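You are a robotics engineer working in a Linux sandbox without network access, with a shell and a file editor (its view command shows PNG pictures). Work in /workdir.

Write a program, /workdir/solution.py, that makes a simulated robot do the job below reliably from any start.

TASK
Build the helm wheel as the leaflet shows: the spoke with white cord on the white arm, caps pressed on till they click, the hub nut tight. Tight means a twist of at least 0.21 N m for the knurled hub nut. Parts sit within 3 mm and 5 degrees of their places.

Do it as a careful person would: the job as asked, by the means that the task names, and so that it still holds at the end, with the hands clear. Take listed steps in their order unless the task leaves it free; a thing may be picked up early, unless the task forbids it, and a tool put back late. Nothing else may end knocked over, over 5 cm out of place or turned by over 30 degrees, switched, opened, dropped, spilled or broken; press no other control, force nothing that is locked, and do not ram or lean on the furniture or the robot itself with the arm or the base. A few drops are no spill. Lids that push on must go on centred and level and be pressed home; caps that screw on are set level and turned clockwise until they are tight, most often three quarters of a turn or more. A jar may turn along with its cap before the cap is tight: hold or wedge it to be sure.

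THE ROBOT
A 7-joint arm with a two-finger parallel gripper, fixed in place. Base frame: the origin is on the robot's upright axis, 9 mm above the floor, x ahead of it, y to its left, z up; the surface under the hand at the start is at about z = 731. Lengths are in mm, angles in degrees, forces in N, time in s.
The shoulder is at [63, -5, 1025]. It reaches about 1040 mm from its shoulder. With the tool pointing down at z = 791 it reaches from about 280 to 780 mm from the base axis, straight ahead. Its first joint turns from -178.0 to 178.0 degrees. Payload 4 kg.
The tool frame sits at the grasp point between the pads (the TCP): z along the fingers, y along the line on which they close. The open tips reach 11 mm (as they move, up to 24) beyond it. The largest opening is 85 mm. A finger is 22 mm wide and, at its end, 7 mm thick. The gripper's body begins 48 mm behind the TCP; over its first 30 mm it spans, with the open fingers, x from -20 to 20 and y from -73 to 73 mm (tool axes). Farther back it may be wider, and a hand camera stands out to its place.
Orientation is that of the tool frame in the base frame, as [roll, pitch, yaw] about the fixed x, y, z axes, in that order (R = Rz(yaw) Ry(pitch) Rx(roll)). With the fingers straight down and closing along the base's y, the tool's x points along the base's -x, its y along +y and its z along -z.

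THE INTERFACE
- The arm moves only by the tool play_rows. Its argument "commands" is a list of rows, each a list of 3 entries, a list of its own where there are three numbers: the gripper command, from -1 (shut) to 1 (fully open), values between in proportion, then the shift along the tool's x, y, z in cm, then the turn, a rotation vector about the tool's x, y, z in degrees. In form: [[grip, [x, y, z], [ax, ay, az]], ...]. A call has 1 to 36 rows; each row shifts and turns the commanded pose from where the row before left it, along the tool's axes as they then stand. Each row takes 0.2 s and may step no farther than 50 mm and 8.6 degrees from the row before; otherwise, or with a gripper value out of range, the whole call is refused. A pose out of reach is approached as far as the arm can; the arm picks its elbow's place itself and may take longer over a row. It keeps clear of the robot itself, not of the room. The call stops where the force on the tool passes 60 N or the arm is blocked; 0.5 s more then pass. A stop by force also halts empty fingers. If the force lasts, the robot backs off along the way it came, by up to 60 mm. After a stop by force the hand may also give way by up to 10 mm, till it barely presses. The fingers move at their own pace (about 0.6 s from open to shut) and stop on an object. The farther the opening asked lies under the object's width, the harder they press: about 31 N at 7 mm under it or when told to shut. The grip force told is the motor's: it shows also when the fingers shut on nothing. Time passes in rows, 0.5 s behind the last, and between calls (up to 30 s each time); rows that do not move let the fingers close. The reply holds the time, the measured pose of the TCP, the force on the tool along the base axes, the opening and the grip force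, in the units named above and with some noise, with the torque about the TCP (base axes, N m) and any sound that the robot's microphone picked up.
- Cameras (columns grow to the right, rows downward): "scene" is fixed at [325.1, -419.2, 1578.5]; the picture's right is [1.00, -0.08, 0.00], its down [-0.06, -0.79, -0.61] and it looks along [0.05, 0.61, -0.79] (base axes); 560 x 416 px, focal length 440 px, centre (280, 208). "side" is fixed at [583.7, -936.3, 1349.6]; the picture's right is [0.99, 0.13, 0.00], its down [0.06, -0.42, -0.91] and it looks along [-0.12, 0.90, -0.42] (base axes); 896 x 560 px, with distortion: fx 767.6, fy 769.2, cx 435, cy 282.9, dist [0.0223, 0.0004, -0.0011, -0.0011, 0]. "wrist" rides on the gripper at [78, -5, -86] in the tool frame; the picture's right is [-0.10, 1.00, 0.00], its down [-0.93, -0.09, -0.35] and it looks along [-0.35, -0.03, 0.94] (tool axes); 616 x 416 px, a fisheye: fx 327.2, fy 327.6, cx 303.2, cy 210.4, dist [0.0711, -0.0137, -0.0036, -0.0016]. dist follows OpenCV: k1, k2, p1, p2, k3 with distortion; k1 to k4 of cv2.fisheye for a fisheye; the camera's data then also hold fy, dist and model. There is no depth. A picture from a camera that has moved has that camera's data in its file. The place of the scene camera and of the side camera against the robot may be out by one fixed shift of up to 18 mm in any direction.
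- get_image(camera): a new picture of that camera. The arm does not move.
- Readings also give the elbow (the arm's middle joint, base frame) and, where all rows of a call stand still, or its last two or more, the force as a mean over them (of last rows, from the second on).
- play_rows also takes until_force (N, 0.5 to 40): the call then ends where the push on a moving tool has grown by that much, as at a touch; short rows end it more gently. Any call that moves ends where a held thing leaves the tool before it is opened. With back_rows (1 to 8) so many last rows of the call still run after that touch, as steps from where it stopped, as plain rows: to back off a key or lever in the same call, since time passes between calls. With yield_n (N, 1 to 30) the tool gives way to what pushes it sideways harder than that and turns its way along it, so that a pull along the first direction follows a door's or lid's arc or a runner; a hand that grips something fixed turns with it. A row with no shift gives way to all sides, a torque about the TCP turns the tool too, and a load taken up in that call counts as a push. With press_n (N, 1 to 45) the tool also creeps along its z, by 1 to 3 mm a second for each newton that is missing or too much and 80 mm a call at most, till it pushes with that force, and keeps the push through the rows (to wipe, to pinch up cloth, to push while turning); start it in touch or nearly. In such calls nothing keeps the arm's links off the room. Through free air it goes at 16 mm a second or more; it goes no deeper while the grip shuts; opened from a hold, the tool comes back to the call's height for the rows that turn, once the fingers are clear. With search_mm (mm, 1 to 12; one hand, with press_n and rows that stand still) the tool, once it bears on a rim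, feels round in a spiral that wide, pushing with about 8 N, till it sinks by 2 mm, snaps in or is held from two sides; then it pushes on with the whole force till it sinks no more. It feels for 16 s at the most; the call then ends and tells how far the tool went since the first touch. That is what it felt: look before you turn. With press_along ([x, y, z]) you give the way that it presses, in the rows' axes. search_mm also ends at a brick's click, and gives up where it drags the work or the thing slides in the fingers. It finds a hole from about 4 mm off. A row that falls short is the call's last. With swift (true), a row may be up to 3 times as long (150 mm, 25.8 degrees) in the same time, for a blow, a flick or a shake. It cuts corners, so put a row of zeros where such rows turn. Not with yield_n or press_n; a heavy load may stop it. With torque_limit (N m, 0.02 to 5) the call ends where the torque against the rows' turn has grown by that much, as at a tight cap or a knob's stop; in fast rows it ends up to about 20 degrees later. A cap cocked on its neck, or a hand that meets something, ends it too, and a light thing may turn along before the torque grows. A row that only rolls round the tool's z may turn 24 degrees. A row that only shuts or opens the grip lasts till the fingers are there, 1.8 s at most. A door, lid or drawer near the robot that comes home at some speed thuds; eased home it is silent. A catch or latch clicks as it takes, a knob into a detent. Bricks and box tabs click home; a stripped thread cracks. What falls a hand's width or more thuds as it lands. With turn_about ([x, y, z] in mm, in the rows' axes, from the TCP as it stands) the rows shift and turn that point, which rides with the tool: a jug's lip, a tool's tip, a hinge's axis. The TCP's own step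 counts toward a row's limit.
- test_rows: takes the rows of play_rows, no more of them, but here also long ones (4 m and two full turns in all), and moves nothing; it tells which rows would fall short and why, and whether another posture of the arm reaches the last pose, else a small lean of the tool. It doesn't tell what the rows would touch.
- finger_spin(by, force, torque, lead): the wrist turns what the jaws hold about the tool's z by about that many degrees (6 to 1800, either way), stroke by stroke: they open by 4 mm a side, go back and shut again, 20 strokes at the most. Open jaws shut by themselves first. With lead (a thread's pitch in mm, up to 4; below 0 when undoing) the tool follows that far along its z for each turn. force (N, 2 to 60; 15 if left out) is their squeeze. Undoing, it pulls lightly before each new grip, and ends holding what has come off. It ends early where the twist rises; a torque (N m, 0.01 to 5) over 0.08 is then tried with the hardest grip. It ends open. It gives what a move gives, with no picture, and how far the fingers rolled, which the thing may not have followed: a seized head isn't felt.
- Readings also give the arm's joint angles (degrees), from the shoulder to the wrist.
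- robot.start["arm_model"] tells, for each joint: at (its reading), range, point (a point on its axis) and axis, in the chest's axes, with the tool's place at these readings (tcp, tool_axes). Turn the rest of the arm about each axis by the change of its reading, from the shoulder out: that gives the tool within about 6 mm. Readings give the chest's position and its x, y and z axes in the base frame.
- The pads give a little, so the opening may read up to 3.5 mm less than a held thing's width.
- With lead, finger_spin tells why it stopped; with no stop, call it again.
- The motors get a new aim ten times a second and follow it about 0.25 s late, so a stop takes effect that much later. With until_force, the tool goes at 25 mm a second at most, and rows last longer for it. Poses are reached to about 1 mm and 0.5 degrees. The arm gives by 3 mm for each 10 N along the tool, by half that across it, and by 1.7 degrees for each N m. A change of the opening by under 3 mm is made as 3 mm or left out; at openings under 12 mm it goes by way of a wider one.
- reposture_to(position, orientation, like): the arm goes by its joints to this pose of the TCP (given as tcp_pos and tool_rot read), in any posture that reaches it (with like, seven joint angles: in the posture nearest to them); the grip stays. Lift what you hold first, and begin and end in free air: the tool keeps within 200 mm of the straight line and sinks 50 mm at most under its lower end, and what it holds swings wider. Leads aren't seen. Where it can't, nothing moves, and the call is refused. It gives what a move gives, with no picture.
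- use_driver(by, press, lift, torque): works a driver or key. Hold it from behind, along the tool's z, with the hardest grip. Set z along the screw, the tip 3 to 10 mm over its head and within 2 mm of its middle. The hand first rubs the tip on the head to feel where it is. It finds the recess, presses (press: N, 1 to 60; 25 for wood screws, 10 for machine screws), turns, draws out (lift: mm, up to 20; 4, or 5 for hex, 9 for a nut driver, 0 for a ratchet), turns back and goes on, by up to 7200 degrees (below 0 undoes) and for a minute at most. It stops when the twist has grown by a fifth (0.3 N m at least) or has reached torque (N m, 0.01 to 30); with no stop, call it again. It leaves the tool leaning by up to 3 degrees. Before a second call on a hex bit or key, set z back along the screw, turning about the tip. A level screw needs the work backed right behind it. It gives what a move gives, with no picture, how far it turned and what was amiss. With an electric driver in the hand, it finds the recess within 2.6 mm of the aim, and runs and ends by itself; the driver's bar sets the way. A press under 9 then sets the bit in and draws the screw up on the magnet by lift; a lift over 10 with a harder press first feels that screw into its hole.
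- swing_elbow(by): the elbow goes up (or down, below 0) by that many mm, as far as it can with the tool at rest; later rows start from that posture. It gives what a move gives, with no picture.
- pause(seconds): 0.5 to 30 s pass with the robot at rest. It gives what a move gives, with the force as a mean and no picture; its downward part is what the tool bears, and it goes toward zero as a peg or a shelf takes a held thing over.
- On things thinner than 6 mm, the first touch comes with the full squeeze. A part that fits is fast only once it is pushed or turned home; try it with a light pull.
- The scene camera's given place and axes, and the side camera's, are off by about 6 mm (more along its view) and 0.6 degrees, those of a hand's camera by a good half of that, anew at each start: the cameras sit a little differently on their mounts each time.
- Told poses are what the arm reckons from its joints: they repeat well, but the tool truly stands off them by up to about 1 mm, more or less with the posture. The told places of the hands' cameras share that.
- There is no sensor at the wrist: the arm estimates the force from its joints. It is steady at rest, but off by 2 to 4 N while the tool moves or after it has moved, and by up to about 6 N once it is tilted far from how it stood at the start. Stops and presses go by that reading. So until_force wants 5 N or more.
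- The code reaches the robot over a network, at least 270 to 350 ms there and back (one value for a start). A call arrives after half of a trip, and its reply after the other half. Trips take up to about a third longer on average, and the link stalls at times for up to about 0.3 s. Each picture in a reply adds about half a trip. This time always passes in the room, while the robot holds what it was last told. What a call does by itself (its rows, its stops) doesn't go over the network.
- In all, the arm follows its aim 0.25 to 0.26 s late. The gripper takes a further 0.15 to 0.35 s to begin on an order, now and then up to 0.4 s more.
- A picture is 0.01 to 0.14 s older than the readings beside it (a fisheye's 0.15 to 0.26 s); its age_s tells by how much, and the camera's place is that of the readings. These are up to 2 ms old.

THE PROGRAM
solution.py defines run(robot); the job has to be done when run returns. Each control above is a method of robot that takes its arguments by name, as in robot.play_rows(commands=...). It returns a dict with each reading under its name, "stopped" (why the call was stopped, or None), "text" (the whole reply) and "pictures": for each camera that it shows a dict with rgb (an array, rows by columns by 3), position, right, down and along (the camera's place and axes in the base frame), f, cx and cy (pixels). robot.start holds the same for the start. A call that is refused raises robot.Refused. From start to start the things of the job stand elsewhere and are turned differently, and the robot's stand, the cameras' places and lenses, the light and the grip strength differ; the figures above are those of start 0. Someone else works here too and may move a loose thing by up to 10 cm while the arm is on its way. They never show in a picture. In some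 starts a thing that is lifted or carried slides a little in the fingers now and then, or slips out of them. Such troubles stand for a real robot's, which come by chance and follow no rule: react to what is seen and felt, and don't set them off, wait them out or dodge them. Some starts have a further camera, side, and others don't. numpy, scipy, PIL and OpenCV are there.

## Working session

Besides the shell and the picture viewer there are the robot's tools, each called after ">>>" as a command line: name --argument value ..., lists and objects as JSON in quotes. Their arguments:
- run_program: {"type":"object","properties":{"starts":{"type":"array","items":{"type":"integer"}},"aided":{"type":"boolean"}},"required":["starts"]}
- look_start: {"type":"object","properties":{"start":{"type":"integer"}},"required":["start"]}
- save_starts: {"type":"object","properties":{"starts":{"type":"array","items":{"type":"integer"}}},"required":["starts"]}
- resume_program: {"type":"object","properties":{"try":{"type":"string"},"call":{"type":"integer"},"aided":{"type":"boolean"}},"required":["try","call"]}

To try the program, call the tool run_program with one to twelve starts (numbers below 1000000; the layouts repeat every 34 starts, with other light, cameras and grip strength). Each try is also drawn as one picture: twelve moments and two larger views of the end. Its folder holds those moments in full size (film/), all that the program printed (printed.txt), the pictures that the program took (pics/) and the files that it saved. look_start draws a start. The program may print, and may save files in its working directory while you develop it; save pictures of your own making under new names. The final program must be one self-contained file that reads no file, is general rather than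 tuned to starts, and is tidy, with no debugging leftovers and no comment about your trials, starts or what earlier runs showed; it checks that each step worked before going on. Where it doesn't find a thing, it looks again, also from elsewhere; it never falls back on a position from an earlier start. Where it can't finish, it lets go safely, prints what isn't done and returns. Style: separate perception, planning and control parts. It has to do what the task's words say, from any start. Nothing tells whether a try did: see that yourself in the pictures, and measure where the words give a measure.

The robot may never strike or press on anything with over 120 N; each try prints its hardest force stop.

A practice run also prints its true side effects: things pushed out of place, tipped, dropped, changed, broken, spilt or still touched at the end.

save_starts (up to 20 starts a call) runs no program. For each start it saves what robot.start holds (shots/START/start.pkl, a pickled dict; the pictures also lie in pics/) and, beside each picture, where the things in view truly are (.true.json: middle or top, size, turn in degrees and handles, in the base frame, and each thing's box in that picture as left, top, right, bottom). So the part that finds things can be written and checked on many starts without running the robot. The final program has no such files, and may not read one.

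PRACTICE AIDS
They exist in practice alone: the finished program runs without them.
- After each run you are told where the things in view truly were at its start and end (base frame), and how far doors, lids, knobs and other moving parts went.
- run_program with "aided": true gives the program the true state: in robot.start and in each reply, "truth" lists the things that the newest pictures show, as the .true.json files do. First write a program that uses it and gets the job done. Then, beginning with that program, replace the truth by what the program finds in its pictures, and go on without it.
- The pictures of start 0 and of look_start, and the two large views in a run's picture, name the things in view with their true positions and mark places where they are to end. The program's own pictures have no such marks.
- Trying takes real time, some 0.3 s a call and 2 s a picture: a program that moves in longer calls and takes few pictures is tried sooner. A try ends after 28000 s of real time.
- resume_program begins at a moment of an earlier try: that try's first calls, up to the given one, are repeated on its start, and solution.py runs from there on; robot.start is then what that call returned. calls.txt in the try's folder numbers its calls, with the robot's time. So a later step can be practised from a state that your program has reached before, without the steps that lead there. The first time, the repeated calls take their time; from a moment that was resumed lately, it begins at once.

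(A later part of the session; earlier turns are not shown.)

```bash
cd /workdir && ls && cat build.sh && wc -l src/*
```

```text
build.sh
data
dev
old
pics
runs
shots
solution.py
src
start0
tmp
#!/bin/bash
# ./build.sh -> final ; ./build.sh dev [extra.py] -> with logging shim
cd /workdir
if [ "$1" = dev ]; then cat src/*.py $2 dev/shim.py > solution.py; else cat src/*.py > solution.py; fi
python3 -c "import ast;ast.parse(open('/workdir/solution.py').read())" && wc -l solution.py
   351 src/a_shapes.py
   210 src/b1_view.py
   153 src/b2_survey.py
   293 src/b3_close.py
   506 src/c_planning.py
   134 src/d_control.py
   437 src/e_task.py
  2084 total
```

```bash
cd /workdir && cat src/a_shapes.py src/c_planning.py
```

```text
"""Builds the helm wheel: king spoke, spokes, rim pieces, pin caps, hub plate, hub nut.

Lengths are in mm and angles in degrees. A pose is a 4 x 4 matrix in the base frame.
The file has five parts: shapes, perception, planning, control and the job itself.
"""
from contextlib import suppress
from dataclasses import dataclass, replace
from itertools import product

import cv2
import numpy as np
from scipy import ndimage
from scipy.optimize import least_squares
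from scipy.spatial import cKDTree
from scipy.spatial.transform import Rotation


# ======================================================================================
# Shapes: poses, and what the things of the kit look like
# ======================================================================================

def pose(x=0.0, y=0.0, z=0.0, yaw=0.0):
    return twist([x, y, z, 0, 0, yaw])


def twist(six):
    """The pose with this shift and this rotation vector; for several rows, several poses."""
    six = np.asarray(six, float)
    out = np.tile(np.eye(4), six.shape[:-1] + (1, 1))
    out[..., :3, :3] = Rotation.from_rotvec(six[..., 3:], degrees=True).as_matrix()
    out[..., :3, 3] = six[..., :3]
    return out


def untwist(matrix):
    return np.r_[matrix[:3, 3], Rotation.from_matrix(matrix[:3, :3]).as_rotvec(degrees=True)]


def inverse(matrix):
    return np.linalg.inv(matrix)


def apply(matrix, points):
    return np.asarray(points, float) @ matrix[:3, :3].T + matrix[:3, 3]


def raised(matrix, height):
    return pose(z=height) @ matrix


def heading(vector):
    return float(np.degrees(np.arctan2(vector[1], vector[0])))


def yaw_of(matrix):
    return heading(matrix[:2, 0])


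def wrap(angle):
    return (angle + 180.0) % 360.0 - 180.0


def direction(angle):
    angle = np.radians(angle)
    return np.stack([np.cos(angle), np.sin(angle), np.zeros_like(angle)], -1)


def unit(vectors):
    return vectors / np.maximum(np.linalg.norm(vectors, axis=-1, keepdims=True), 1e-9)


def angle_between(first, second):
    return float(np.degrees(np.arccos(np.clip(unit(first) @ unit(second), -1, 1))))


def apart(first, second):
    """The distance between two points, seen from above."""
    return float(np.linalg.norm(first[:2] - second[:2]))


UP = np.array([0.0, 0.0, 1.0])

BASE_THICK = 4.0            # the flat part of the wheel frame
WOOD_THICK = 20.0
PIN_CIRCLE = 121.0
INNER_PIN_CIRCLE = 35.0
PIN_TOP = 22.0
OUTER_PIN_TOP = 30.0        # the pins that take the caps
STUD_TOP, STUD_WIDTH, THREAD_PITCH = 54.0, 12.0, 1.75
BORE, COUNTERSINK, BEVEL = 3.6, 0.6, 0.6
RIM_HOLE_ANGLE = 16.0
RIM_END_GAP = 11.2          # from the middle of a spoke to the end of a rim piece
NECK = [(-70, 6.5), (-67, 8.8), (-63, 6.7), (-51.5, 9.7), (-42, 8.9), (-34, 7.6), (-26, 6.6),
        (-20, 9), (-17, 6.5)]
HANDLE = [(17, 6.5), (20, 9), (26, 6.6), (36, 7.4), (48, 8.8), (59, 9.7), (66, 9.4), (72, 8.2),
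          (76, 6.0), (78.7, 3.2), (79.6, 0)]
CORD = (31.0, 55.0)         # where the white cord lies along the king spoke
CAP_PROFILE = [(0, 7.9), (9.7, 7.9), (11.4, 7.1), (13, 5), (13.8, 2.5), (14, 0)]
NUT_PROFILE = [(0, 15.7), (13.1, 15.7), (13.4, 13.6), (17.5, 12.8), (21.1, 10.4), (23.8, 6.8), (25.4, 0)]
PLATE_PROFILE = [(0, 45), (2, 45), (5, 14), (16, 14)]
WOODEN, DOMED = ("spoke", "rim"), ("cap", "nut")
SHEET_WIDTH, SHEET_HEIGHT, SHEET_LEAN, STAND_DEPTH = 420.0, 297.0, 32.0, 185.0


class Shape:
    """A rigid thing in its own axes, z up from its foot.

    `edges` samples its sharp edges (point, normals of the two faces), `skin` its round
    faces (point, normal), and `inside` tells which points lie within it.
    """

    def __init__(self, inside=lambda points: False, top=0.0, bevel=0.0):
        self.inside, self.top, self.bevel = inside, top, bevel
        self.edges, self.skin = np.zeros((0, 3, 3)), np.zeros((0, 2, 3))

    @property
    def points(self):
        return np.concatenate([self.edges[:, 0], self.skin[:, 0]])

    def add_edge(self, points, first, second):
        new = np.stack(np.broadcast_arrays(points, first, second), 1)
        self.edges = np.concatenate([self.edges, new])

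    def add_wall(self, points, normals, low, high):
        """The upper and, unless `low` is None, the lower edge of an upright wall."""
        for height, face in ((high, UP), (low, -UP))[:1 if low is None else 2]:
            corner, between = points + height * UP, unit(normals + face)
            if self.bevel:
                self.add_edge(corner - self.bevel * face, normals, between)
                self.add_edge(corner - self.bevel * normals, between, face)
            else:
                self.add_edge(corner, normals, face)

    def add_hole(self, centre):
        """The dark bore under a countersunk hole."""
        out = direction(np.arange(0, 360, 15.0))
        self.add_edge(np.r_[centre, WOOD_THICK - COUNTERSINK] + BORE * out, -out, UP)

    def add_arc(self, centre, radius, low, high, span=(0, 360), hollow=False, step=2.0):
        count = max(int(np.radians(span[1] - span[0]) * radius / step), 4)
        out = direction(span[0] + (np.arange(count) + 0.5) / count * (span[1] - span[0]))
        self.add_wall(np.r_[centre, 0] + radius * out, -out if hollow else out, low, high)

    def add_side(self, start, end, low, high, step=2.0):
        """A straight wall that has the material on its left."""
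        start, end = np.r_[start[:2], 0.0], np.r_[end[:2], 0.0]
        count = max(int(np.linalg.norm(end - start) / step), 2)
        points = start + np.outer((np.arange(count) + 0.5) / count, end - start)
        self.add_wall(points, np.cross(unit(end - start), UP), low, high)

    def add_turned(self, profile, place=np.eye(4), step=1.5):
        """A turned face, given as (height, radius) along the z of `place`."""
        out = direction(np.arange(0, 360, 6.0))
        for first, second in zip(np.array(profile[:-1], float), np.array(profile[1:], float)):
            rise, growth = unit(second - first)
            count = max(round(np.linalg.norm(second - first) / step), 1)
            for share in (np.arange(count) + 0.5) / count:
                height, radius = first + share * (second - first)
                points = apply(place, radius * out + height * UP)
                normals = (rise * out - growth * UP) @ place[:3, :3].T
                self.skin = np.concatenate([self.skin, np.stack([points, normals], 1)])

    def joined(self, other, place):
        """This shape with another one set on it."""
        back, mine = inverse(place), self.inside
        both = Shape(lambda p: mine(p) | other.inside(apply(back, p)),
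                     max(self.top, apply(place, other.points)[:, 2].max()))
        for name in ("edges", "skin"):
            moved = getattr(other, name) @ place[:3, :3].T
            moved[:, 0] += place[:3, 3]
            setattr(both, name, np.concatenate([getattr(self, name), moved]))
        return both


def within(values, low, high):
    return (values > low) & (values < high)


def radius_at(profile, height):
    return np.interp(height, *zip(*profile), left=0, right=0)


def spoke_shape():
    """Origin under the outer hole, x toward the handle."""
    blocks, half = [(-97.8, -70.2), (-16.9, 16.9)], 9.8

    def inside(p):
        x, y, z = p[..., 0], p[..., 1], p[..., 2] - WOOD_THICK / 2
        square = (abs(y) < 10) & (abs(z) < 10) & (within(x, *blocks[0]) | within(x, *blocks[1]))
        return square | (np.hypot(y, z) < radius_at(NECK + HANDLE, x))

    shape = Shape(inside, WOOD_THICK, BEVEL)
    for start, end in blocks:
        corners = [(start, -half), (end, -half), (end, half), (start, half)]
        for k in range(4):
            shape.add_side(corners[k - 1], corners[k], 0, WOOD_THICK)
    for x in (0, INNER_PIN_CIRCLE - PIN_CIRCLE):
        shape.add_hole((x, 0))
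    for profile in (NECK[1:-1], HANDLE[1:]):
        shape.add_turned(profile, twist([0, 0, WOOD_THICK / 2, 0, 90, 0]), step=2.5)
    return shape


def rim_shape():
    """Origin under the middle of the arc, y toward its outer side."""
    inner, outer, centre = 106.45, 135.55, np.array([0, -PIN_CIRCLE])

    def inside(p):
        x, y = abs(p[..., 0]), p[..., 1] + PIN_CIRCLE
        return (within(np.hypot(x, y), inner, outer) & within(p[..., 2], 0, WOOD_THICK)
                & (0.5 * y - 0.866 * x > RIM_END_GAP))

    shape, ends = Shape(inside, WOOD_THICK, BEVEL), {}
    for radius in (inner, outer):
        half = 30 - np.degrees(np.arcsin(RIM_END_GAP / radius))
        span = (90 - half, 90 + half)
        shape.add_arc(centre, radius, 0, WOOD_THICK, span, hollow=radius == inner)
        ends[radius] = centre + radius * direction(np.array(span))[:, :2]
    shape.add_side(ends[inner][0], ends[outer][0], 0, WOOD_THICK, step=1.2)
    shape.add_side(ends[outer][1], ends[inner][1], 0, WOOD_THICK, step=1.2)
    for angle in (90 - RIM_HOLE_ANGLE, 90 + RIM_HOLE_ANGLE):
        shape.add_hole(centre + PIN_CIRCLE * direction(angle)[:2])
    return shape


def turned_solid(profile, bore=-1.0):
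    return Shape(lambda p: within(np.hypot(p[..., 0], p[..., 1]), bore, radius_at(profile, p[..., 2])),
                 profile[-1][0])


def domed_shape(profile, bore):
    shape, out = turned_solid(profile), direction(np.arange(0, 360, 8.0))
    shape.add_turned(profile, step=1.0)
    shape.add_edge(profile[0][1] * out, out, -UP)
    shape.add_edge(bore * out[::2], -out[::2], -UP)
    slopes = unit(np.diff(profile, axis=0))
    for (height, radius), below, above in zip(profile[1:], slopes, slopes[1:]):
        shape.add_edge(radius * out + height * UP, below[0] * out - below[1] * UP,
                       above[0] * out - above[1] * UP)
    return shape


def plate_shape():
    shape = turned_solid(PLATE_PROFILE, bore=7.5)
    (_, _), (brim, radius), (_, _), (top, boss) = PLATE_PROFILE
    shape.add_arc((0, 0), radius, 0, brim)
    shape.add_arc((0, 0), boss, None, top)
    shape.add_arc((0, 0), 6.7, None, top, hollow=True)
    return shape


def frame_shape():
    """Origin under the stud, x along the white arm."""
    hub, inner, outer, boss = 45.8, 108.7, 132.6, 16.0
    deck = BASE_THICK + WOOD_THICK

    def inside(p):
        x, y, z = p[..., 0], p[..., 1], p[..., 2]
        radius = np.hypot(x, y)
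        aside = radius * np.sin((np.arctan2(y, x) + np.pi / 6) % (np.pi / 3) - np.pi / 6)
        flat = (radius < hub) | (radius > inner) | (abs(aside) < 7) | ((abs(y) < 13) & (x > 0))
        return (z > 0) & ((flat & (radius < outer) & (z < BASE_THICK))
                          | ((radius < boss) & (z < deck)) | ((radius < 6) & (z < STUD_TOP)))

    shape = Shape(inside, STUD_TOP)
    shape.add_arc((0, 0), outer, 0, BASE_THICK, step=3)
    for angle in range(0, 360, 60):
        arm, half = pose(yaw=angle), 13 if angle == 0 else 7
        shape.add_arc((0, 0), inner, 0, BASE_THICK, (angle + 8, angle + 52), hollow=True, step=3)
        shape.add_arc((0, 0), hub, 0, BASE_THICK, (angle + 17, angle + 43))
        shape.add_side(*apply(arm, [(48, -half, 0), (107, -half, 0)]), 0, BASE_THICK, step=3)
        shape.add_side(*apply(arm, [(107, half, 0), (48, half, 0)]), 0, BASE_THICK, step=3)
    return shape


def leaflet_shape():
    """Origin in the middle of the sheet's lower edge; the sheet leans toward y."""
    rise = np.array([0, np.sin(np.radians(SHEET_LEAN)), np.cos(np.radians(SHEET_LEAN))])
    across, half = np.array([1.0, 0, 0]), SHEET_WIDTH / 2
    face = np.cross(across, rise)

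    def inside(p):
        return ((abs(p[..., 0]) < half) & (p @ face < 0) & (p[..., 1] < STAND_DEPTH)
                & within(p[..., 2], 0, SHEET_HEIGHT * rise[2]))

    shape = Shape(inside, SHEET_HEIGHT * rise[2])
    level = np.outer(np.arange(3 - half, half, 6), across)
    sloping = np.outer(np.arange(3, SHEET_HEIGHT, 6), rise)
    for points, out in ((level, -rise), (level + SHEET_HEIGHT * rise, rise),
                        (sloping - half * across, -across), (sloping + half * across, across)):
        shape.add_edge(points, face, out)
    return shape


SHAPES = {"spoke": spoke_shape(), "rim": rim_shape(), "cap": domed_shape(CAP_PROFILE, 3.3),
          "nut": domed_shape(NUT_PROFILE, 6.3), "plate": plate_shape(), "frame": frame_shape(),
          "leaflet": leaflet_shape()}


def hull_points(kind):
    """Points on a thing's edges and its top, for keeping clear of it."""
    shape, spacing = SHAPES[kind], {"frame": 8, "leaflet": 14}.get(kind, 5)
    low, high = shape.points.min(0), shape.points.max(0)
    columns = np.stack(np.meshgrid(*(np.arange(low[k] + 1, high[k], spacing) for k in (0, 1)),
                                   np.linspace(shape.top - 0.2, 0.2, 40)), -1).reshape(-1, 40, 3)
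    solid = shape.inside(columns)
    points = np.r_[shape.points, columns[solid.any(1), solid.argmax(1)[solid.any(1)]]]
    points = points[np.unique(np.rint(points / spacing), axis=0, return_index=True)[1]]
    if kind == "frame":
        arms = np.arange(0, 360, 60.0)
        pins = ((PIN_CIRCLE, 0, OUTER_PIN_TOP), (PIN_CIRCLE, 30 - RIM_HOLE_ANGLE, PIN_TOP), (6, 0, STUD_TOP),
                (PIN_CIRCLE, 30 + RIM_HOLE_ANGLE, PIN_TOP), (INNER_PIN_CIRCLE, 0, PIN_TOP))
        points = np.concatenate([points] + [radius * direction(arms + turn) + top * UP
                                            for radius, turn, top in pins])
    return points


def body_points(kind, spacing=2.5):
    """Points all through a thing."""
    shape = SHAPES[kind]
    low, high = shape.points.min(0), np.r_[shape.points.max(0)[:2], shape.top]
    grid = np.stack(np.meshgrid(*(np.arange(a + 1, b, spacing) for a, b in zip(low, high))), -1)
    return np.random.default_rng(0).permutation(grid[shape.inside(grid)])


HULLS = {kind: hull_points(kind) for kind in SHAPES}
BODIES = {kind: body_points(kind) for kind in SHAPES if kind != "leaflet"}


@dataclass(eq=False)
class Part:
    kind: str
    place: np.ndarray
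    score: float = 1.0      # how sure the sighting is
    king: bool = False

    @property
    def hull(self):
        return apply(self.place, HULLS[self.kind])

    @property
    def body(self):
        return apply(self.place, BODIES[self.kind])

    @property
    def tilt(self):
        return angle_between(self.place[:3, 2], UP)

    @property
    def tipped(self):
        return self.tilt > 45


# ======================================================================================
# Planning
# ======================================================================================

@dataclass(eq=False)
class Slot:
    """A place on the wheel: a kind of part and its seat in the axes of the frame."""
    name: str
    kind: str
    seat: np.ndarray
    entry: float            # the height at which the part meets its pin
    king: bool = False
    filled: bool = False
    fastened: bool = False
    efforts: int = 0        # how often fastening it has been tried

    @property
    def rise(self):
        """How far over its seat the part meets its pin."""
        return self.entry - self.seat[2, 3]

    @property
< truncated lines 376-596 >
...heel_shape(but), self.frame)]

    def obstacles(self, but=None):
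        things = self.wheel() + [Part("leaflet", self.leaflet)] + self.loose
        return Obstacles([thing for thing in things if thing.place is not None and thing is not but])

    def free_cells(self, chart, margin):
        """The cells of a map that lie on the table and clear of all that is known."""
        return (self.top.inset(chart.points) > 0) & ~chart.under(self.wheel() + self.loose, margin)

    def empty(self, kind):
        return [slot for slot in self.slots if slot.kind == kind and not slot.filled]

    def open_slots(self):
        """The empty slots of the first step of the leaflet that has any."""
        empty = [slot for slot in self.slots if not slot.filled]
        return [slot for slot in empty if empty[0].takes(slot)]

    def missing(self, kind):
        """How many parts of a kind the wheel needs beyond the known ones."""
        return max(len(self.empty(kind)) - sum(part.kind == kind for part in self.loose), 0)

    def lies_flat(self, part):
        return part.tilt < 2.5 and part.place[2, 3] < self.table + 2

    def perched(self, part):
        return part.body[:, 2].max() > self.table + 3 + max(SHAPES[part.kind].top, GRIP_WIDTH[part.kind] * part.tipped)

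    # ---- making room -----------------------------------------------------------------

    def lying_within(self, points, margin):
        """The loose parts that, seen from above, come this near to the points."""
        tree = cKDTree(points[:, :2])
        return [part for part in self.loose if tree.query(part.hull[:, :2])[0].min() < margin]

    def in_the_way(self, slot):
        """The loose parts that lie where this slot's part or the fingers have to go."""
        seated = self.seated(slot)
        fingers = [(x, y * (GRIP_WIDTH[slot.kind] / 2 + 10), 0) for x in (-10, 0, 10) for y in (-1, 1)]
        near = self.lying_within(np.r_[seated.hull, apply(seated.place, fingers)], 6)
        return [part for part in near if part.hull[:, 2].max() > seated.place[2, 3] + 2]

    def has_room(self, frame, margin):
        """Whether the wheel can be finished there: within reach, its handles off the leaflet."""
        tips = [apply(inverse(self.leaflet) @ frame @ slot.seat, (HANDLE[-1][0], 0, 0))
                for slot in self.slots if slot.kind == "spoke" and (margin or not slot.filled)]
        return (all(y < -2 - margin or abs(x) > SHEET_WIDTH / 2 + 25 + margin for x, y, _ in tips)
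                and all(self.reach.allows(pointing_down((frame @ slot.seat)[:3, 3] + height * UP, 0), margin)
                        for slot in self.slots if not slot.filled for height in (25, 80)))

    def swept_by(self, shift):
        wheel = np.concatenate([thing.hull for thing in self.wheel()])
        return self.lying_within(np.concatenate([wheel + share * shift for share in (0.3, 0.6, 1)]), 6)

    def frame_shift(self):
        """The least shift that gives the wheel room, or None if it has room."""
        if self.has_room(self.frame, 0):
            return None
        options = []
        for way in direction(np.arange(0, 360, 15.0)):
            for length in range(10, 160, 4):
                moved = pose(*length * way) @ self.frame
                if self.top.inset(moved[:3, 3]) > 130 and self.has_room(moved, 7):
                    cost = length + 10 * len(self.swept_by(length * way)) + 30 * (length > 45)
                    options.append((cost, *length * way))
                    break
        return np.array(min(options)[1:]) if options else None

    def freeing_shift(self, slot):
        """A small shift of the wheel away from a part for this slot that lies against it, or None."""
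        wheel = cKDTree(np.concatenate([thing.body for thing in self.wheel()])[:, :2])
        shifts = [shift for shift in 14 * direction(np.arange(0, 360, 15.0))
                  if self.has_room(pose(*shift) @ self.frame, 1)]
        for part in self.loose:
            if slot.takes(part) and part.body[:, 2].min() < self.table + 3:
                now, *rooms = [wheel.query((part.hull - shift)[:, :2])[0].min() for shift in [0] + shifts]
                if now < 12 and max(rooms, default=0) > now + 3:
                    return shifts[np.argmax(rooms)]
        return None

    # ---- what goes where -------------------------------------------------------------

    def seatings(self, slot, held):
        """The ways of seating a part held like this: their cost and the part's pose in the frame's axes."""
        obstacles, boxes = self.obstacles(), hand_boxes(GRIP_WIDTH[slot.kind] + 7)
        for yaw in [0] if slot.kind in WOODEN else range(0, 360, 30):
            seat = slot.seat @ pose(yaw=yaw)
            tool = self.frame @ seat @ inverse(held)
            if self.reach.works_at(tool) and obstacles.clearance(tool, boxes) > 0.3:
                inward = tool[:2, 0] @ (self.frame - tool)[:2, 3] / PIN_CIRCLE
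                yield self.reach.turn(tool) / 25 + 5 * (1 - inward), seat

    def best_grasp(self, part, slots, upright=False):
        """The best way to take a part, if it can be, straight to one of these slots; or None."""
        obstacles, ways, best = self.obstacles(but=part), list(pinch_axes(part)), None
        for (effort, *lean), (axes, held, width, rank) in product(leans(part)[:1 if upright else None], ways):
            if best and best.cost < effort:
                break
            grasp = pinch(part, axes, held, width, lean, self.table)
            if grasp.cost > 64 or not self.reach.works_at(grasp.tool, 5):
                continue
            room = obstacles.clearance(grasp.tool, hand_boxes(grasp.opening))
            if room < 0.7:
                continue
            failures = sum(np.linalg.norm(untwist(inverse(bad) @ grasp.tool)) < 20 for bad in self.shunned)
            grasp.opening += min(room, 8)
            grasp.cost += (effort + 30 * (rank > 0) + self.reach.turn(grasp.tool) / 40 + 30 / room
                           + 40 * failures + 20 * (1 - part.score))
            if best is None or grasp.cost < best.cost:
                self.follow_through(grasp, [] if part.kind == "nut" and any(lean) else slots)
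                best = grasp if best is None or grasp.cost < best.cost else best
        return best

    def follow_through(self, grasp, slots):
        """Adds to a grasp what comes after it: the slot that it suits, or setting the part down."""
        part, ends = grasp.part, [(DETOUR, None, None)]
        if self.lies_flat(part):
            ends += [(cost, slot, seat) for slot in slots if slot.takes(part)
                     for cost, seat in self.seatings(slot, grasp.held)]
        else:
            tilt_left = angle_between((righting(grasp.held) @ grasp.held)[:3, 2], -UP)
            ends = [(np.interp(tilt_left, (35, 45, 180), (0, 50, 200)), None, None)]
        cost, grasp.slot, grasp.seat = min(ends, key=lambda end: end[0])
        grasp.cost += cost

    def next_grasp(self, slots):
        """The grasp that does most for these empty slots: a part for one, or what is in the way."""
        blockers = {slot: self.in_the_way(slot) for slot in slots}
        clear = [slot for slot in slots if not blockers[slot]]
        wanted = [part for part in self.loose if slots[0].takes(part)]
        perched = [part for part in self.loose if self.perched(part)]
        neighbours = [other for part in wanted for other in self.lying_within(part.hull, 18) if other not in wanted]
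        for parts in (perched, wanted if clear else [], sum(blockers.values(), []), neighbours):
            grasp = self.easiest_of(parts, clear)
            if grasp:
                return grasp
        return None

    def easiest_of(self, parts, slots=()):
        def nearest_slots(part):
            return sorted(slots, key=lambda slot: apart(self.seated(slot).place[:, 3], part.place[:, 3]))[:2]

        grasps = [self.best_grasp(part, nearest_slots(part)) for part in parts]
        return min(filter(None, grasps), key=lambda grasp: grasp.cost, default=None)

    def resting_pose(self, load, now, gap, slots):
        """The tool pose that sets a held part down where it is easy to take again, or None."""
        obstacles, release = self.obstacles(), release_pose(load, gap)
        shift = self.frame_shift()
        wheel = np.concatenate([self.seated(slot).hull for slot in self.slots])
        taken = cKDTree(np.r_[obstacles.points, wheel, wheel + (0 if shift is None else shift)][:, :2])
        spots = self.top.spots()
        spots = spots[within(self.reach.radius(spots), 280, 760)
                      & (np.linalg.norm(spots - self.frame[:2, 3], axis=1) > 150)]
        options = []
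        for yaw in range(0, 360, 20):
            body = spots[:, None] + apply(pose(yaw=yaw) @ release, load.hull[::7])[:, :2]
            room = np.minimum(taken.query(body, distance_upper_bound=70)[0], 0.6 * self.top.inset(body)).min(1)
            cost = (np.linalg.norm(spots - now[:2, 3], axis=1) + 12000 / room.clip(1, 70)
                    + abs(wrap(yaw - yaw_of(now))))
            options += [(c, *spot, yaw) for c, spot in zip(cost[room > 10], spots[room > 10])]
        slots, fallback = [slot for slot in slots if slot.takes(load)], None
        for _, x, y, yaw in sorted(options):
            tool = pose(x, y, self.table, yaw) @ release
            if not self.reach.works_at(tool, 10) or obstacles.clearance(tool, hand_boxes(gap + 10)) < 5:
                continue
            part = replace(load, place=tool @ load.place)
            again = self.best_grasp(part, slots, upright=True)
            if -tool[2, 2] < 0.7 or again and (again.cost < DETOUR or not slots):
                return tool
            fallback = tool if fallback is None else fallback
        return fallback

    def poke_pose(self, point, gap):
        """The upright tool pose with the finger tips at a point and the most room."""
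        obstacles, azimuth = self.obstacles(), self.reach.azimuth(point)
        tools = [pointing_down(point + fingertip(gap) * UP, azimuth + turn) for turn in (0, 60, -60, 120, -120)]
        return max(tools, key=lambda tool: obstacles.clearance(tool, hand_boxes(gap)[4:]))

    def viewpoints(self, point):
        """Tool poses from which the hand camera sees the table round a point from nearby."""
        obstacles, radius, azimuth = self.obstacles(), self.reach.radius(point), self.reach.azimuth(point)
        for ahead, aside in ((-110, -70), (-110, 70), (20, 70), (20, -70)):
            distance = np.clip(np.clip(radius, 310, 780) + ahead + np.interp(radius, (350, 560), (25, 0)), 235, 800)
            bearing = azimuth + np.degrees(aside / distance)
            for height in range(125, 330, 25):
                tool = pointing_down(self.reach.at(distance - 0.6 * (height - 125), bearing, self.table + height),
                                     bearing, np.interp(distance, (250, 450), (0, 20)))
                if self.reach.allows(tool) and obstacles.clearance(tool, hand_boxes(85)) > 15:
                    yield tool
                    break

    # ---- ways ------------------------------------------------------------------------

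    def route(self, start, wrist, goal, gap, load):
        """Tool poses that lead round the arm's base and clear of everything, or None.

        `wrist` is the reading of the last joint, which tells the way to unwind it.
        """
        obstacles = self.obstacles()
        floor = -np.inf if self.frame is None else self.table
        bodies = [(np.eye(4), hand_boxes(gap))]
        if load:
            bodies.append((load.place, np.array([[HULLS[load.kind].min(0), HULLS[load.kind].max(0)]])))

        def room(tool):
            return min(min(obstacles.clearance(tool @ place, boxes), lowest(tool @ place, boxes) - floor)
                       for place, boxes in bodies)

        end_room = [room(end) - 0.5 for end in (start, goal)]

        def free(tool):
            gone = [np.linalg.norm((tool - end)[:2, 3]) + 100 * abs(tool - end)[:3, :3].max() for end in (start, goal)]
            needed = min(8, *(spare + 0.2 * way for spare, way in zip(end_room, gone)))
            return min(gone) < 1 or (self.reach.allows(tool, -4) and room(tool) >= needed)

        outset = self.reach.polar(start)
        outset[3] = wrist + wrap(outset[3] - wrist)
        for corners in self.courses(outset, self.reach.polar(goal), load):
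            tools = []
            for tool in self.along(corners):
                if not free(tool):
                    break
                tools.append(tool)
            else:
                return tools
        return None

    def courses(self, start, goal, load):
        """Corners of ways between two polar poses, the short, low and safe ones first."""
        chance, count = np.random.default_rng(0), 1500
        corners = start + np.array([0, 0, 1 / 3, 2 / 3, 1, 1])[:, None] * (goal - start) + np.zeros((count, 1, 1))
        boldness = chance.random((count, 1, 1)) * (np.arange(count) >= 12)[:, None, None]
        corners[:, 2:4] += boldness * chance.uniform(-1, 1, (count, 2, 6)) * (
            abs(goal - start) / 2 + [260, 25, 0, 50, 0, 0])
        lift = np.r_[0:96:8, chance.choice([0, 0, 0, 10, 10, 25, 50, 100, 200], count - 12)]
        corners[:, 1:5, 2] = np.maximum(corners[:, 1:5, 2], min(start[2], goal[2]) + lift[:, None])
        corners[:, 2:4, 3] = corners[:, 2:4, 3].clip(-170, 170)
        steps = np.concatenate([np.linspace(corners[:, k], corners[:, k + 1], 10) for k in (1, 2, 3)])
        points = self.reach.shoulder + steps[..., :1] * direction(steps[..., 1])
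        length = np.linalg.norm(np.diff(points, axis=0), axis=-1) + abs(np.diff(steps[..., 3], axis=0))
        cost = (length * (1 + (self.hazard(points[1:], load) if load else 0))).sum(0) + lift * (15 if load else 2)
        return corners[np.argsort(cost + 30 * boldness.ravel())]

    def hazard(self, points, load):
        """How badly a part would land if it fell at these points."""
        spread = 45 if load.kind in WOODEN else 25
        wheel = (140 + spread - np.linalg.norm(points[..., :2] - self.frame[:2, 3], axis=-1)) / spread
        others = 1 - cKDTree(self.obstacles().points[:, :2]).query(points[..., :2])[0] / spread
        edge = 1 - self.top.inset(points) / 70
        return 6 * wheel.clip(0, 1) + 2 * others.clip(0, 1) + 12 * edge.clip(0, 1)

    def along(self, corners):
        """The tool poses, one a row, along the legs between polar corners."""
        for start, goal in zip(corners, corners[1:]):
            change = abs(goal - start)
            length = np.linalg.norm([change[0], np.radians(change[1]) * max(start[0], goal[0]), change[2]])
            count = int(np.ceil(max(length / 20, (change[1] + change[3:].sum()) / 5) - 1e-6))
            for polar in np.linspace(start, goal, count + 1)[1:]:
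                yield self.reach.tool(polar)
            if count:
                yield self.reach.tool(goal)
```

```bash
cd /workdir && sed -n 1,250p src/c_planning.py
```

```text
# ======================================================================================
# Planning
# ======================================================================================

@dataclass(eq=False)
class Slot:
    """A place on the wheel: a kind of part and its seat in the axes of the frame."""
    name: str
    kind: str
    seat: np.ndarray
    entry: float            # the height at which the part meets its pin
    king: bool = False
    filled: bool = False
    fastened: bool = False
    efforts: int = 0        # how often fastening it has been tried

    @property
    def rise(self):
        """How far over its seat the part meets its pin."""
        return self.entry - self.seat[2, 3]

    @property
    def done(self):
        return self.filled and (self.fastened or self.kind not in DOMED)

    @property
    def to_fasten(self):
        return self.filled and not self.done and self.efforts < (4 if self.kind == "cap" else 8)

    def takes(self, part):
        return (part.kind, part.king) == (self.kind, self.king)


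def leaflet_slots():
    """The wheel's slots in the order of the leaflet."""
    deck = BASE_THICK + WOOD_THICK
    arms = [pose(yaw=60 * k) for k in range(6)]
    slots = [Slot(f"spoke {k}" if k else "king spoke", "spoke", arm @ pose(PIN_CIRCLE, 0, BASE_THICK),
                  OUTER_PIN_TOP, king=k == 0) for k, arm in enumerate(arms)]
    slots += [Slot(f"rim piece {k}", "rim", arm @ pose(yaw=30) @ pose(PIN_CIRCLE, 0, BASE_THICK, -90), PIN_TOP)
              for k, arm in enumerate(arms, 1)]
    slots += [Slot(f"cap {k}", "cap", arm @ pose(PIN_CIRCLE, 0, deck), OUTER_PIN_TOP)
              for k, arm in enumerate(arms, 1)]
    return slots + [Slot("hub plate", "plate", pose(z=deck), STUD_TOP),
                    Slot("hub nut", "nut", pose(z=deck + SHAPES["plate"].top), STUD_TOP)]


def hand_boxes(gap):
    """The hand as boxes (low corner, high corner) in the tool's axes, the two pads first."""
    half, tip = gap / 2, fingertip(gap)
    finger = np.array([((-11, half, tip - 38), (11, half + 7.5, tip)),
                       ((-8, half, tip - 50), (8, half + 12, tip - 16)),
                       ((-20, 0, -90), (20, half + 32, tip - 38))])
    body = [((-47, -47, -360), (47, 47, -80)), ((35, -25, -125), (105, 20, -76)),
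            ((-68, -30, -125), (-35, 30, -74)), ((30, -48, -185), (88, 48, -135))]
    return np.r_[np.stack([finger, np.sort(finger * (1, -1, 1), axis=1)], 1).reshape(-1, 2, 3), body]


def lowest(place, boxes):
    """The height of the lowest corner of some boxes."""
    return place[2, 3] + (boxes * place[2, :3]).min(1).sum(1).min()


def pointing_down(position, yaw, pitch=0.0, roll=0.0):
    """A tool pose: the camera lies toward `yaw`, and a pitch points the fingers that way too."""
    return pose(*position, yaw) @ twist([0, 0, 0, 180 + roll, 0, 0]) @ twist([0, 0, 0, 0, pitch, 0])


class Reach:
    """The arm's main lengths, and tool poses as polar coordinates round its first joint."""

    def __init__(self, start):
        model = start["arm_model"]
        points = np.array(model["point"] + [model["tcp"]]) @ start["chest axes"] + start["chest position"]
        self.shoulder = np.r_[points[0, :2], points[1, 2]]
        self.upper, self.fore, self.hand = np.linalg.norm(np.diff(points[1::2], axis=0), axis=1)

    def azimuth(self, point):
        return heading(point[:2] - self.shoulder[:2])

    def radius(self, points):
        return np.linalg.norm(points[..., :2] - self.shoulder[:2], axis=-1)

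    def at(self, radius, azimuth, height):
        return np.r_[self.shoulder[:2], height] + radius * direction(azimuth)

    def polar(self, tool):
        """Radius, azimuth, height, the wrist's turn, pitch and roll."""
        azimuth = self.azimuth(tool[:3, 3])
        axes = (inverse(pointing_down((0, 0, 0), azimuth)) @ tool)[:3, :3]
        turn, roll, pitch = Rotation.from_matrix(axes).as_euler("ZXY", degrees=True)
        return np.array([self.radius(tool[:3, 3]), azimuth, tool[2, 3], -turn, pitch, roll])

    def turn(self, tool):
        return abs(self.polar(tool)[3])

    def tool(self, polar):
        return pointing_down(self.at(*polar[:3]), polar[1] + polar[3], *polar[4:])

    def allows(self, tool, spare=0.0):
        """Whether the arm can take this pose, elbow up and wrist bent, with `spare` mm of stretch left."""
        span = tool[:3, 3] - self.hand * tool[:3, 2] - self.shoulder
        length = np.linalg.norm(span)
        if not 245 + spare < length < self.upper + self.fore - 12 - spare:
            return False
        along = (self.upper ** 2 - self.fore ** 2 + length ** 2) / (2 * length)
        upward = unit(UP - span * span[2] / length ** 2)
        forearm = span - along * span / length - np.sqrt(self.upper ** 2 - along ** 2) * upward
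        least_bend = angle_between(span, tool[:3, 2]) - angle_between(span, forearm)
        return least_bend > 8 + spare / 2 and angle_between(forearm, tool[:3, 2]) < 112 - spare / 4

    def works_at(self, tool, spare=0.0):
        """Whether the arm can come down to this pose."""
        return self.allows(tool, spare) and self.allows(raised(tool, 50), spare) and self.turn(tool) < 170


class Obstacles:
    """Points that the hand has to keep clear of."""

    def __init__(self, things):
        self.points = np.concatenate([np.zeros((0, 3))] + [thing.hull for thing in things])
        self.margin = np.concatenate([np.zeros(0)] + [
            np.full(len(HULLS[thing.kind]), 6.0 * (thing.kind == "leaflet")) for thing in things])

    def clearance(self, place, boxes):
        high = self.points[:, 2] > lowest(place, boxes) - 26
        points, margin = apply(inverse(place), self.points[high]), self.margin[high]
        near = ((points > boxes.min((0, 1)) - 26) & (points < boxes.max((0, 1)) + 26)).all(1)
        outside = np.maximum(boxes[:, :1] - points[near], points[near] - boxes[:, 1:]).clip(0)
        return float((np.linalg.norm(outside, axis=-1) - margin[near]).min(initial=20.0))


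GRIP_WIDTH = {"spoke": 20.0, "rim": 30.0, "cap": 15.8, "plate": 29.0, "nut": 31.5}
GRIP_SINK = {"spoke": 6.0, "rim": 6.0, "cap": 2.5, "plate": 3.5, "nut": 4.0}    # the tips under the spot
GRIP_SPOTS = {"spoke": [pose(x, 0, 10) for x in (0, -84, -51, 59)],
              "rim": [pose(y=-PIN_CIRCLE) @ pose(yaw=a) @ pose(0, PIN_CIRCLE, 10) for a in (0, -15, 15)],
              "cap": [pose(z=5)], "plate": [pose(z=11)], "nut": [pose(z=7)]}
STEEPEST_LEAN = 56.0        # of the hand with its tips on the table
DETOUR = 70.0               # what it costs to set a part down and take it anew


@dataclass
class Grasp:
    part: Part
    tool: np.ndarray
    held: np.ndarray        # the part's pose in the tool's axes once the fingers are shut
    width: float
    opening: float
    cost: float = 0.0
    slot: Slot = None       # where the part can go straight away, held like this
    seat: np.ndarray = None     # the pose that it then gets, in the axes of the frame


def leans(part):
    """Ways to set the hand to a part, the easiest first: effort, pitch, roll, skew and offset."""
    rolls = (-14, -7, 0, 7, 14) if part.kind in WOODEN else [0]
    skews = (-20, -10, 0, 10, 20) if part.kind in WOODEN or within(part.tilt, 45, 150) else [0]
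    offsets = (-5, 0, 5) if part.kind == "cap" else [0]
    return sorted((abs(pitch) + 3 * abs(roll) + 2 * abs(skew) + 3 * abs(offset), pitch, roll, skew, offset)
                  for pitch, roll, skew, offset in product(range(-40, 41, 8), rolls, skews, offsets))


def pinch_axes(part):
    """Axes for pinching a part: in the middle of its material, y across it, z downward."""
    wooden = part.kind in WOODEN
    ways = [(1, -1), (1, 1), (2, -1), (2, 1)] if wooden else [(1, -1)]
    for (rank, spot), yaw, (axis, sign) in product(enumerate(GRIP_SPOTS[part.kind]),
                                                   [0] if wooden else range(0, 360, 15), ways):
        place = part.place @ pose(yaw=yaw)
        axes = place @ spot
        across = sign * axes[:3, axis]
        if abs(across[2]) < (0.72 if wooden else 0.13):
            down = unit(across * across[2] - UP)
            axes[:3, :3] = np.c_[np.cross(across, down), across, down]
            yield axes, inverse(axes) @ place, GRIP_WIDTH[part.kind] if axis == 1 else WOOD_THICK, rank


def pinch(part, axes, held, width, lean, table):
    """The grasp in these axes; the shutting fingers turn the part by the roll and the skew."""
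    pitch, roll, skew, offset = lean
    sink = GRIP_SINK[part.kind]
    if part.tipped and part.kind in WOODEN:
        sink = -2.0
    elif part.tipped:
        sink, offset = 5.0 + abs(pitch) / 20, offset + 3.0
    hand = twist([0, 0, 0, 0, pitch, 0]) @ pose(np.clip(pitch / 4 + offset, -7, 7))
    reached = -lowest(pointing_down((0, 0, 0), 0) @ hand, hand_boxes(width)[:2])
    hand = hand @ pose(z=(sink - reached) / hand[2, 2])
    tool = axes @ pose(yaw=skew) @ twist([0, 0, 0, roll, 0, 0]) @ hand
    opening = width + 6 + 0.5 * abs(skew) + 0.3 * abs(roll)
    back = max(table + 1.2 - lowest(tool, hand_boxes(opening + 4)), 0) / -tool[2, 2]
    return Grasp(part, tool @ pose(z=-back), pose(z=back) @ inverse(hand) @ held, width, opening, back ** 2)


def righting(held):
    """The turn of an upright hand that brings a held part as nearly upright as it may on the table."""
    axis = unit(np.cross(held[:3, 2], -UP)) if held[2, 2] < 0.7 else np.array([0, 1.0, 0])
    most = STEEPEST_LEAN if axis[1] > -0.5 else 40.0
    return twist([0, 0, 0, *min(angle_between(held[:3, 2], -UP), most) * axis])


def release_pose(load, gap):
    """The tool pose that sets a held part down at the origin."""
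    tool = pointing_down((0, 0, 0), 0) @ righting(load.place)
    body = apply(tool, load.hull)
    return pose(*-body.mean(0)[:2], -min(body[:, 2].min(), lowest(tool, hand_boxes(gap)))) @ tool


def way_in(slot, goal, seat):
    """The tool poses that lower a part on its pins; a rim piece comes in between the spokes from outside."""
    heights = np.r_[np.arange(slot.rise + 5, slot.rise - 3, -1.2), np.arange(slot.rise - 4, -5, -2.5)]
    outward = seat[:3, 1] * (slot.kind == "rim")
    return [pose(*height * UP + np.interp(height - slot.rise, (-1, 2.3), (0, 2.2)) * outward) @ goal
            for height in heights]


class Bench:
    """What is known of the table, and the plans that follow from it."""

    def __init__(self, reach):
        self.reach, self.slots, self.loose = reach, leaflet_slots(), []
        self.frame = self.leaflet = self.tint = self.top = None
        self.shunned = []       # tool poses at which a grasp failed

    @property
    def table(self):
        return self.frame[2, 3]

    def seated(self, slot):
        return Part(slot.kind, self.frame @ slot.seat)

    def wheel(self):
        return [Part("frame", self.frame)] + [self.seated(slot) for slot in self.slots if slot.filled]

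    def wheel_shape(self, but=None):
        shape = SHAPES["frame"]
        for slot in self.slots:
            if slot.filled and slot is not but:
                shape = shape.joined(SHAPES[slot.kind], slot.seat)
        return shape

    def screens(self, but=None):
        return [(self.wheel_shape(but), self.frame)]

    def obstacles(self, but=None):
        things = self.wheel() + [Part("leaflet", self.leaflet)] + self.loose
        return Obstacles([thing for thing in things if thing.place is not None and thing is not but])
```

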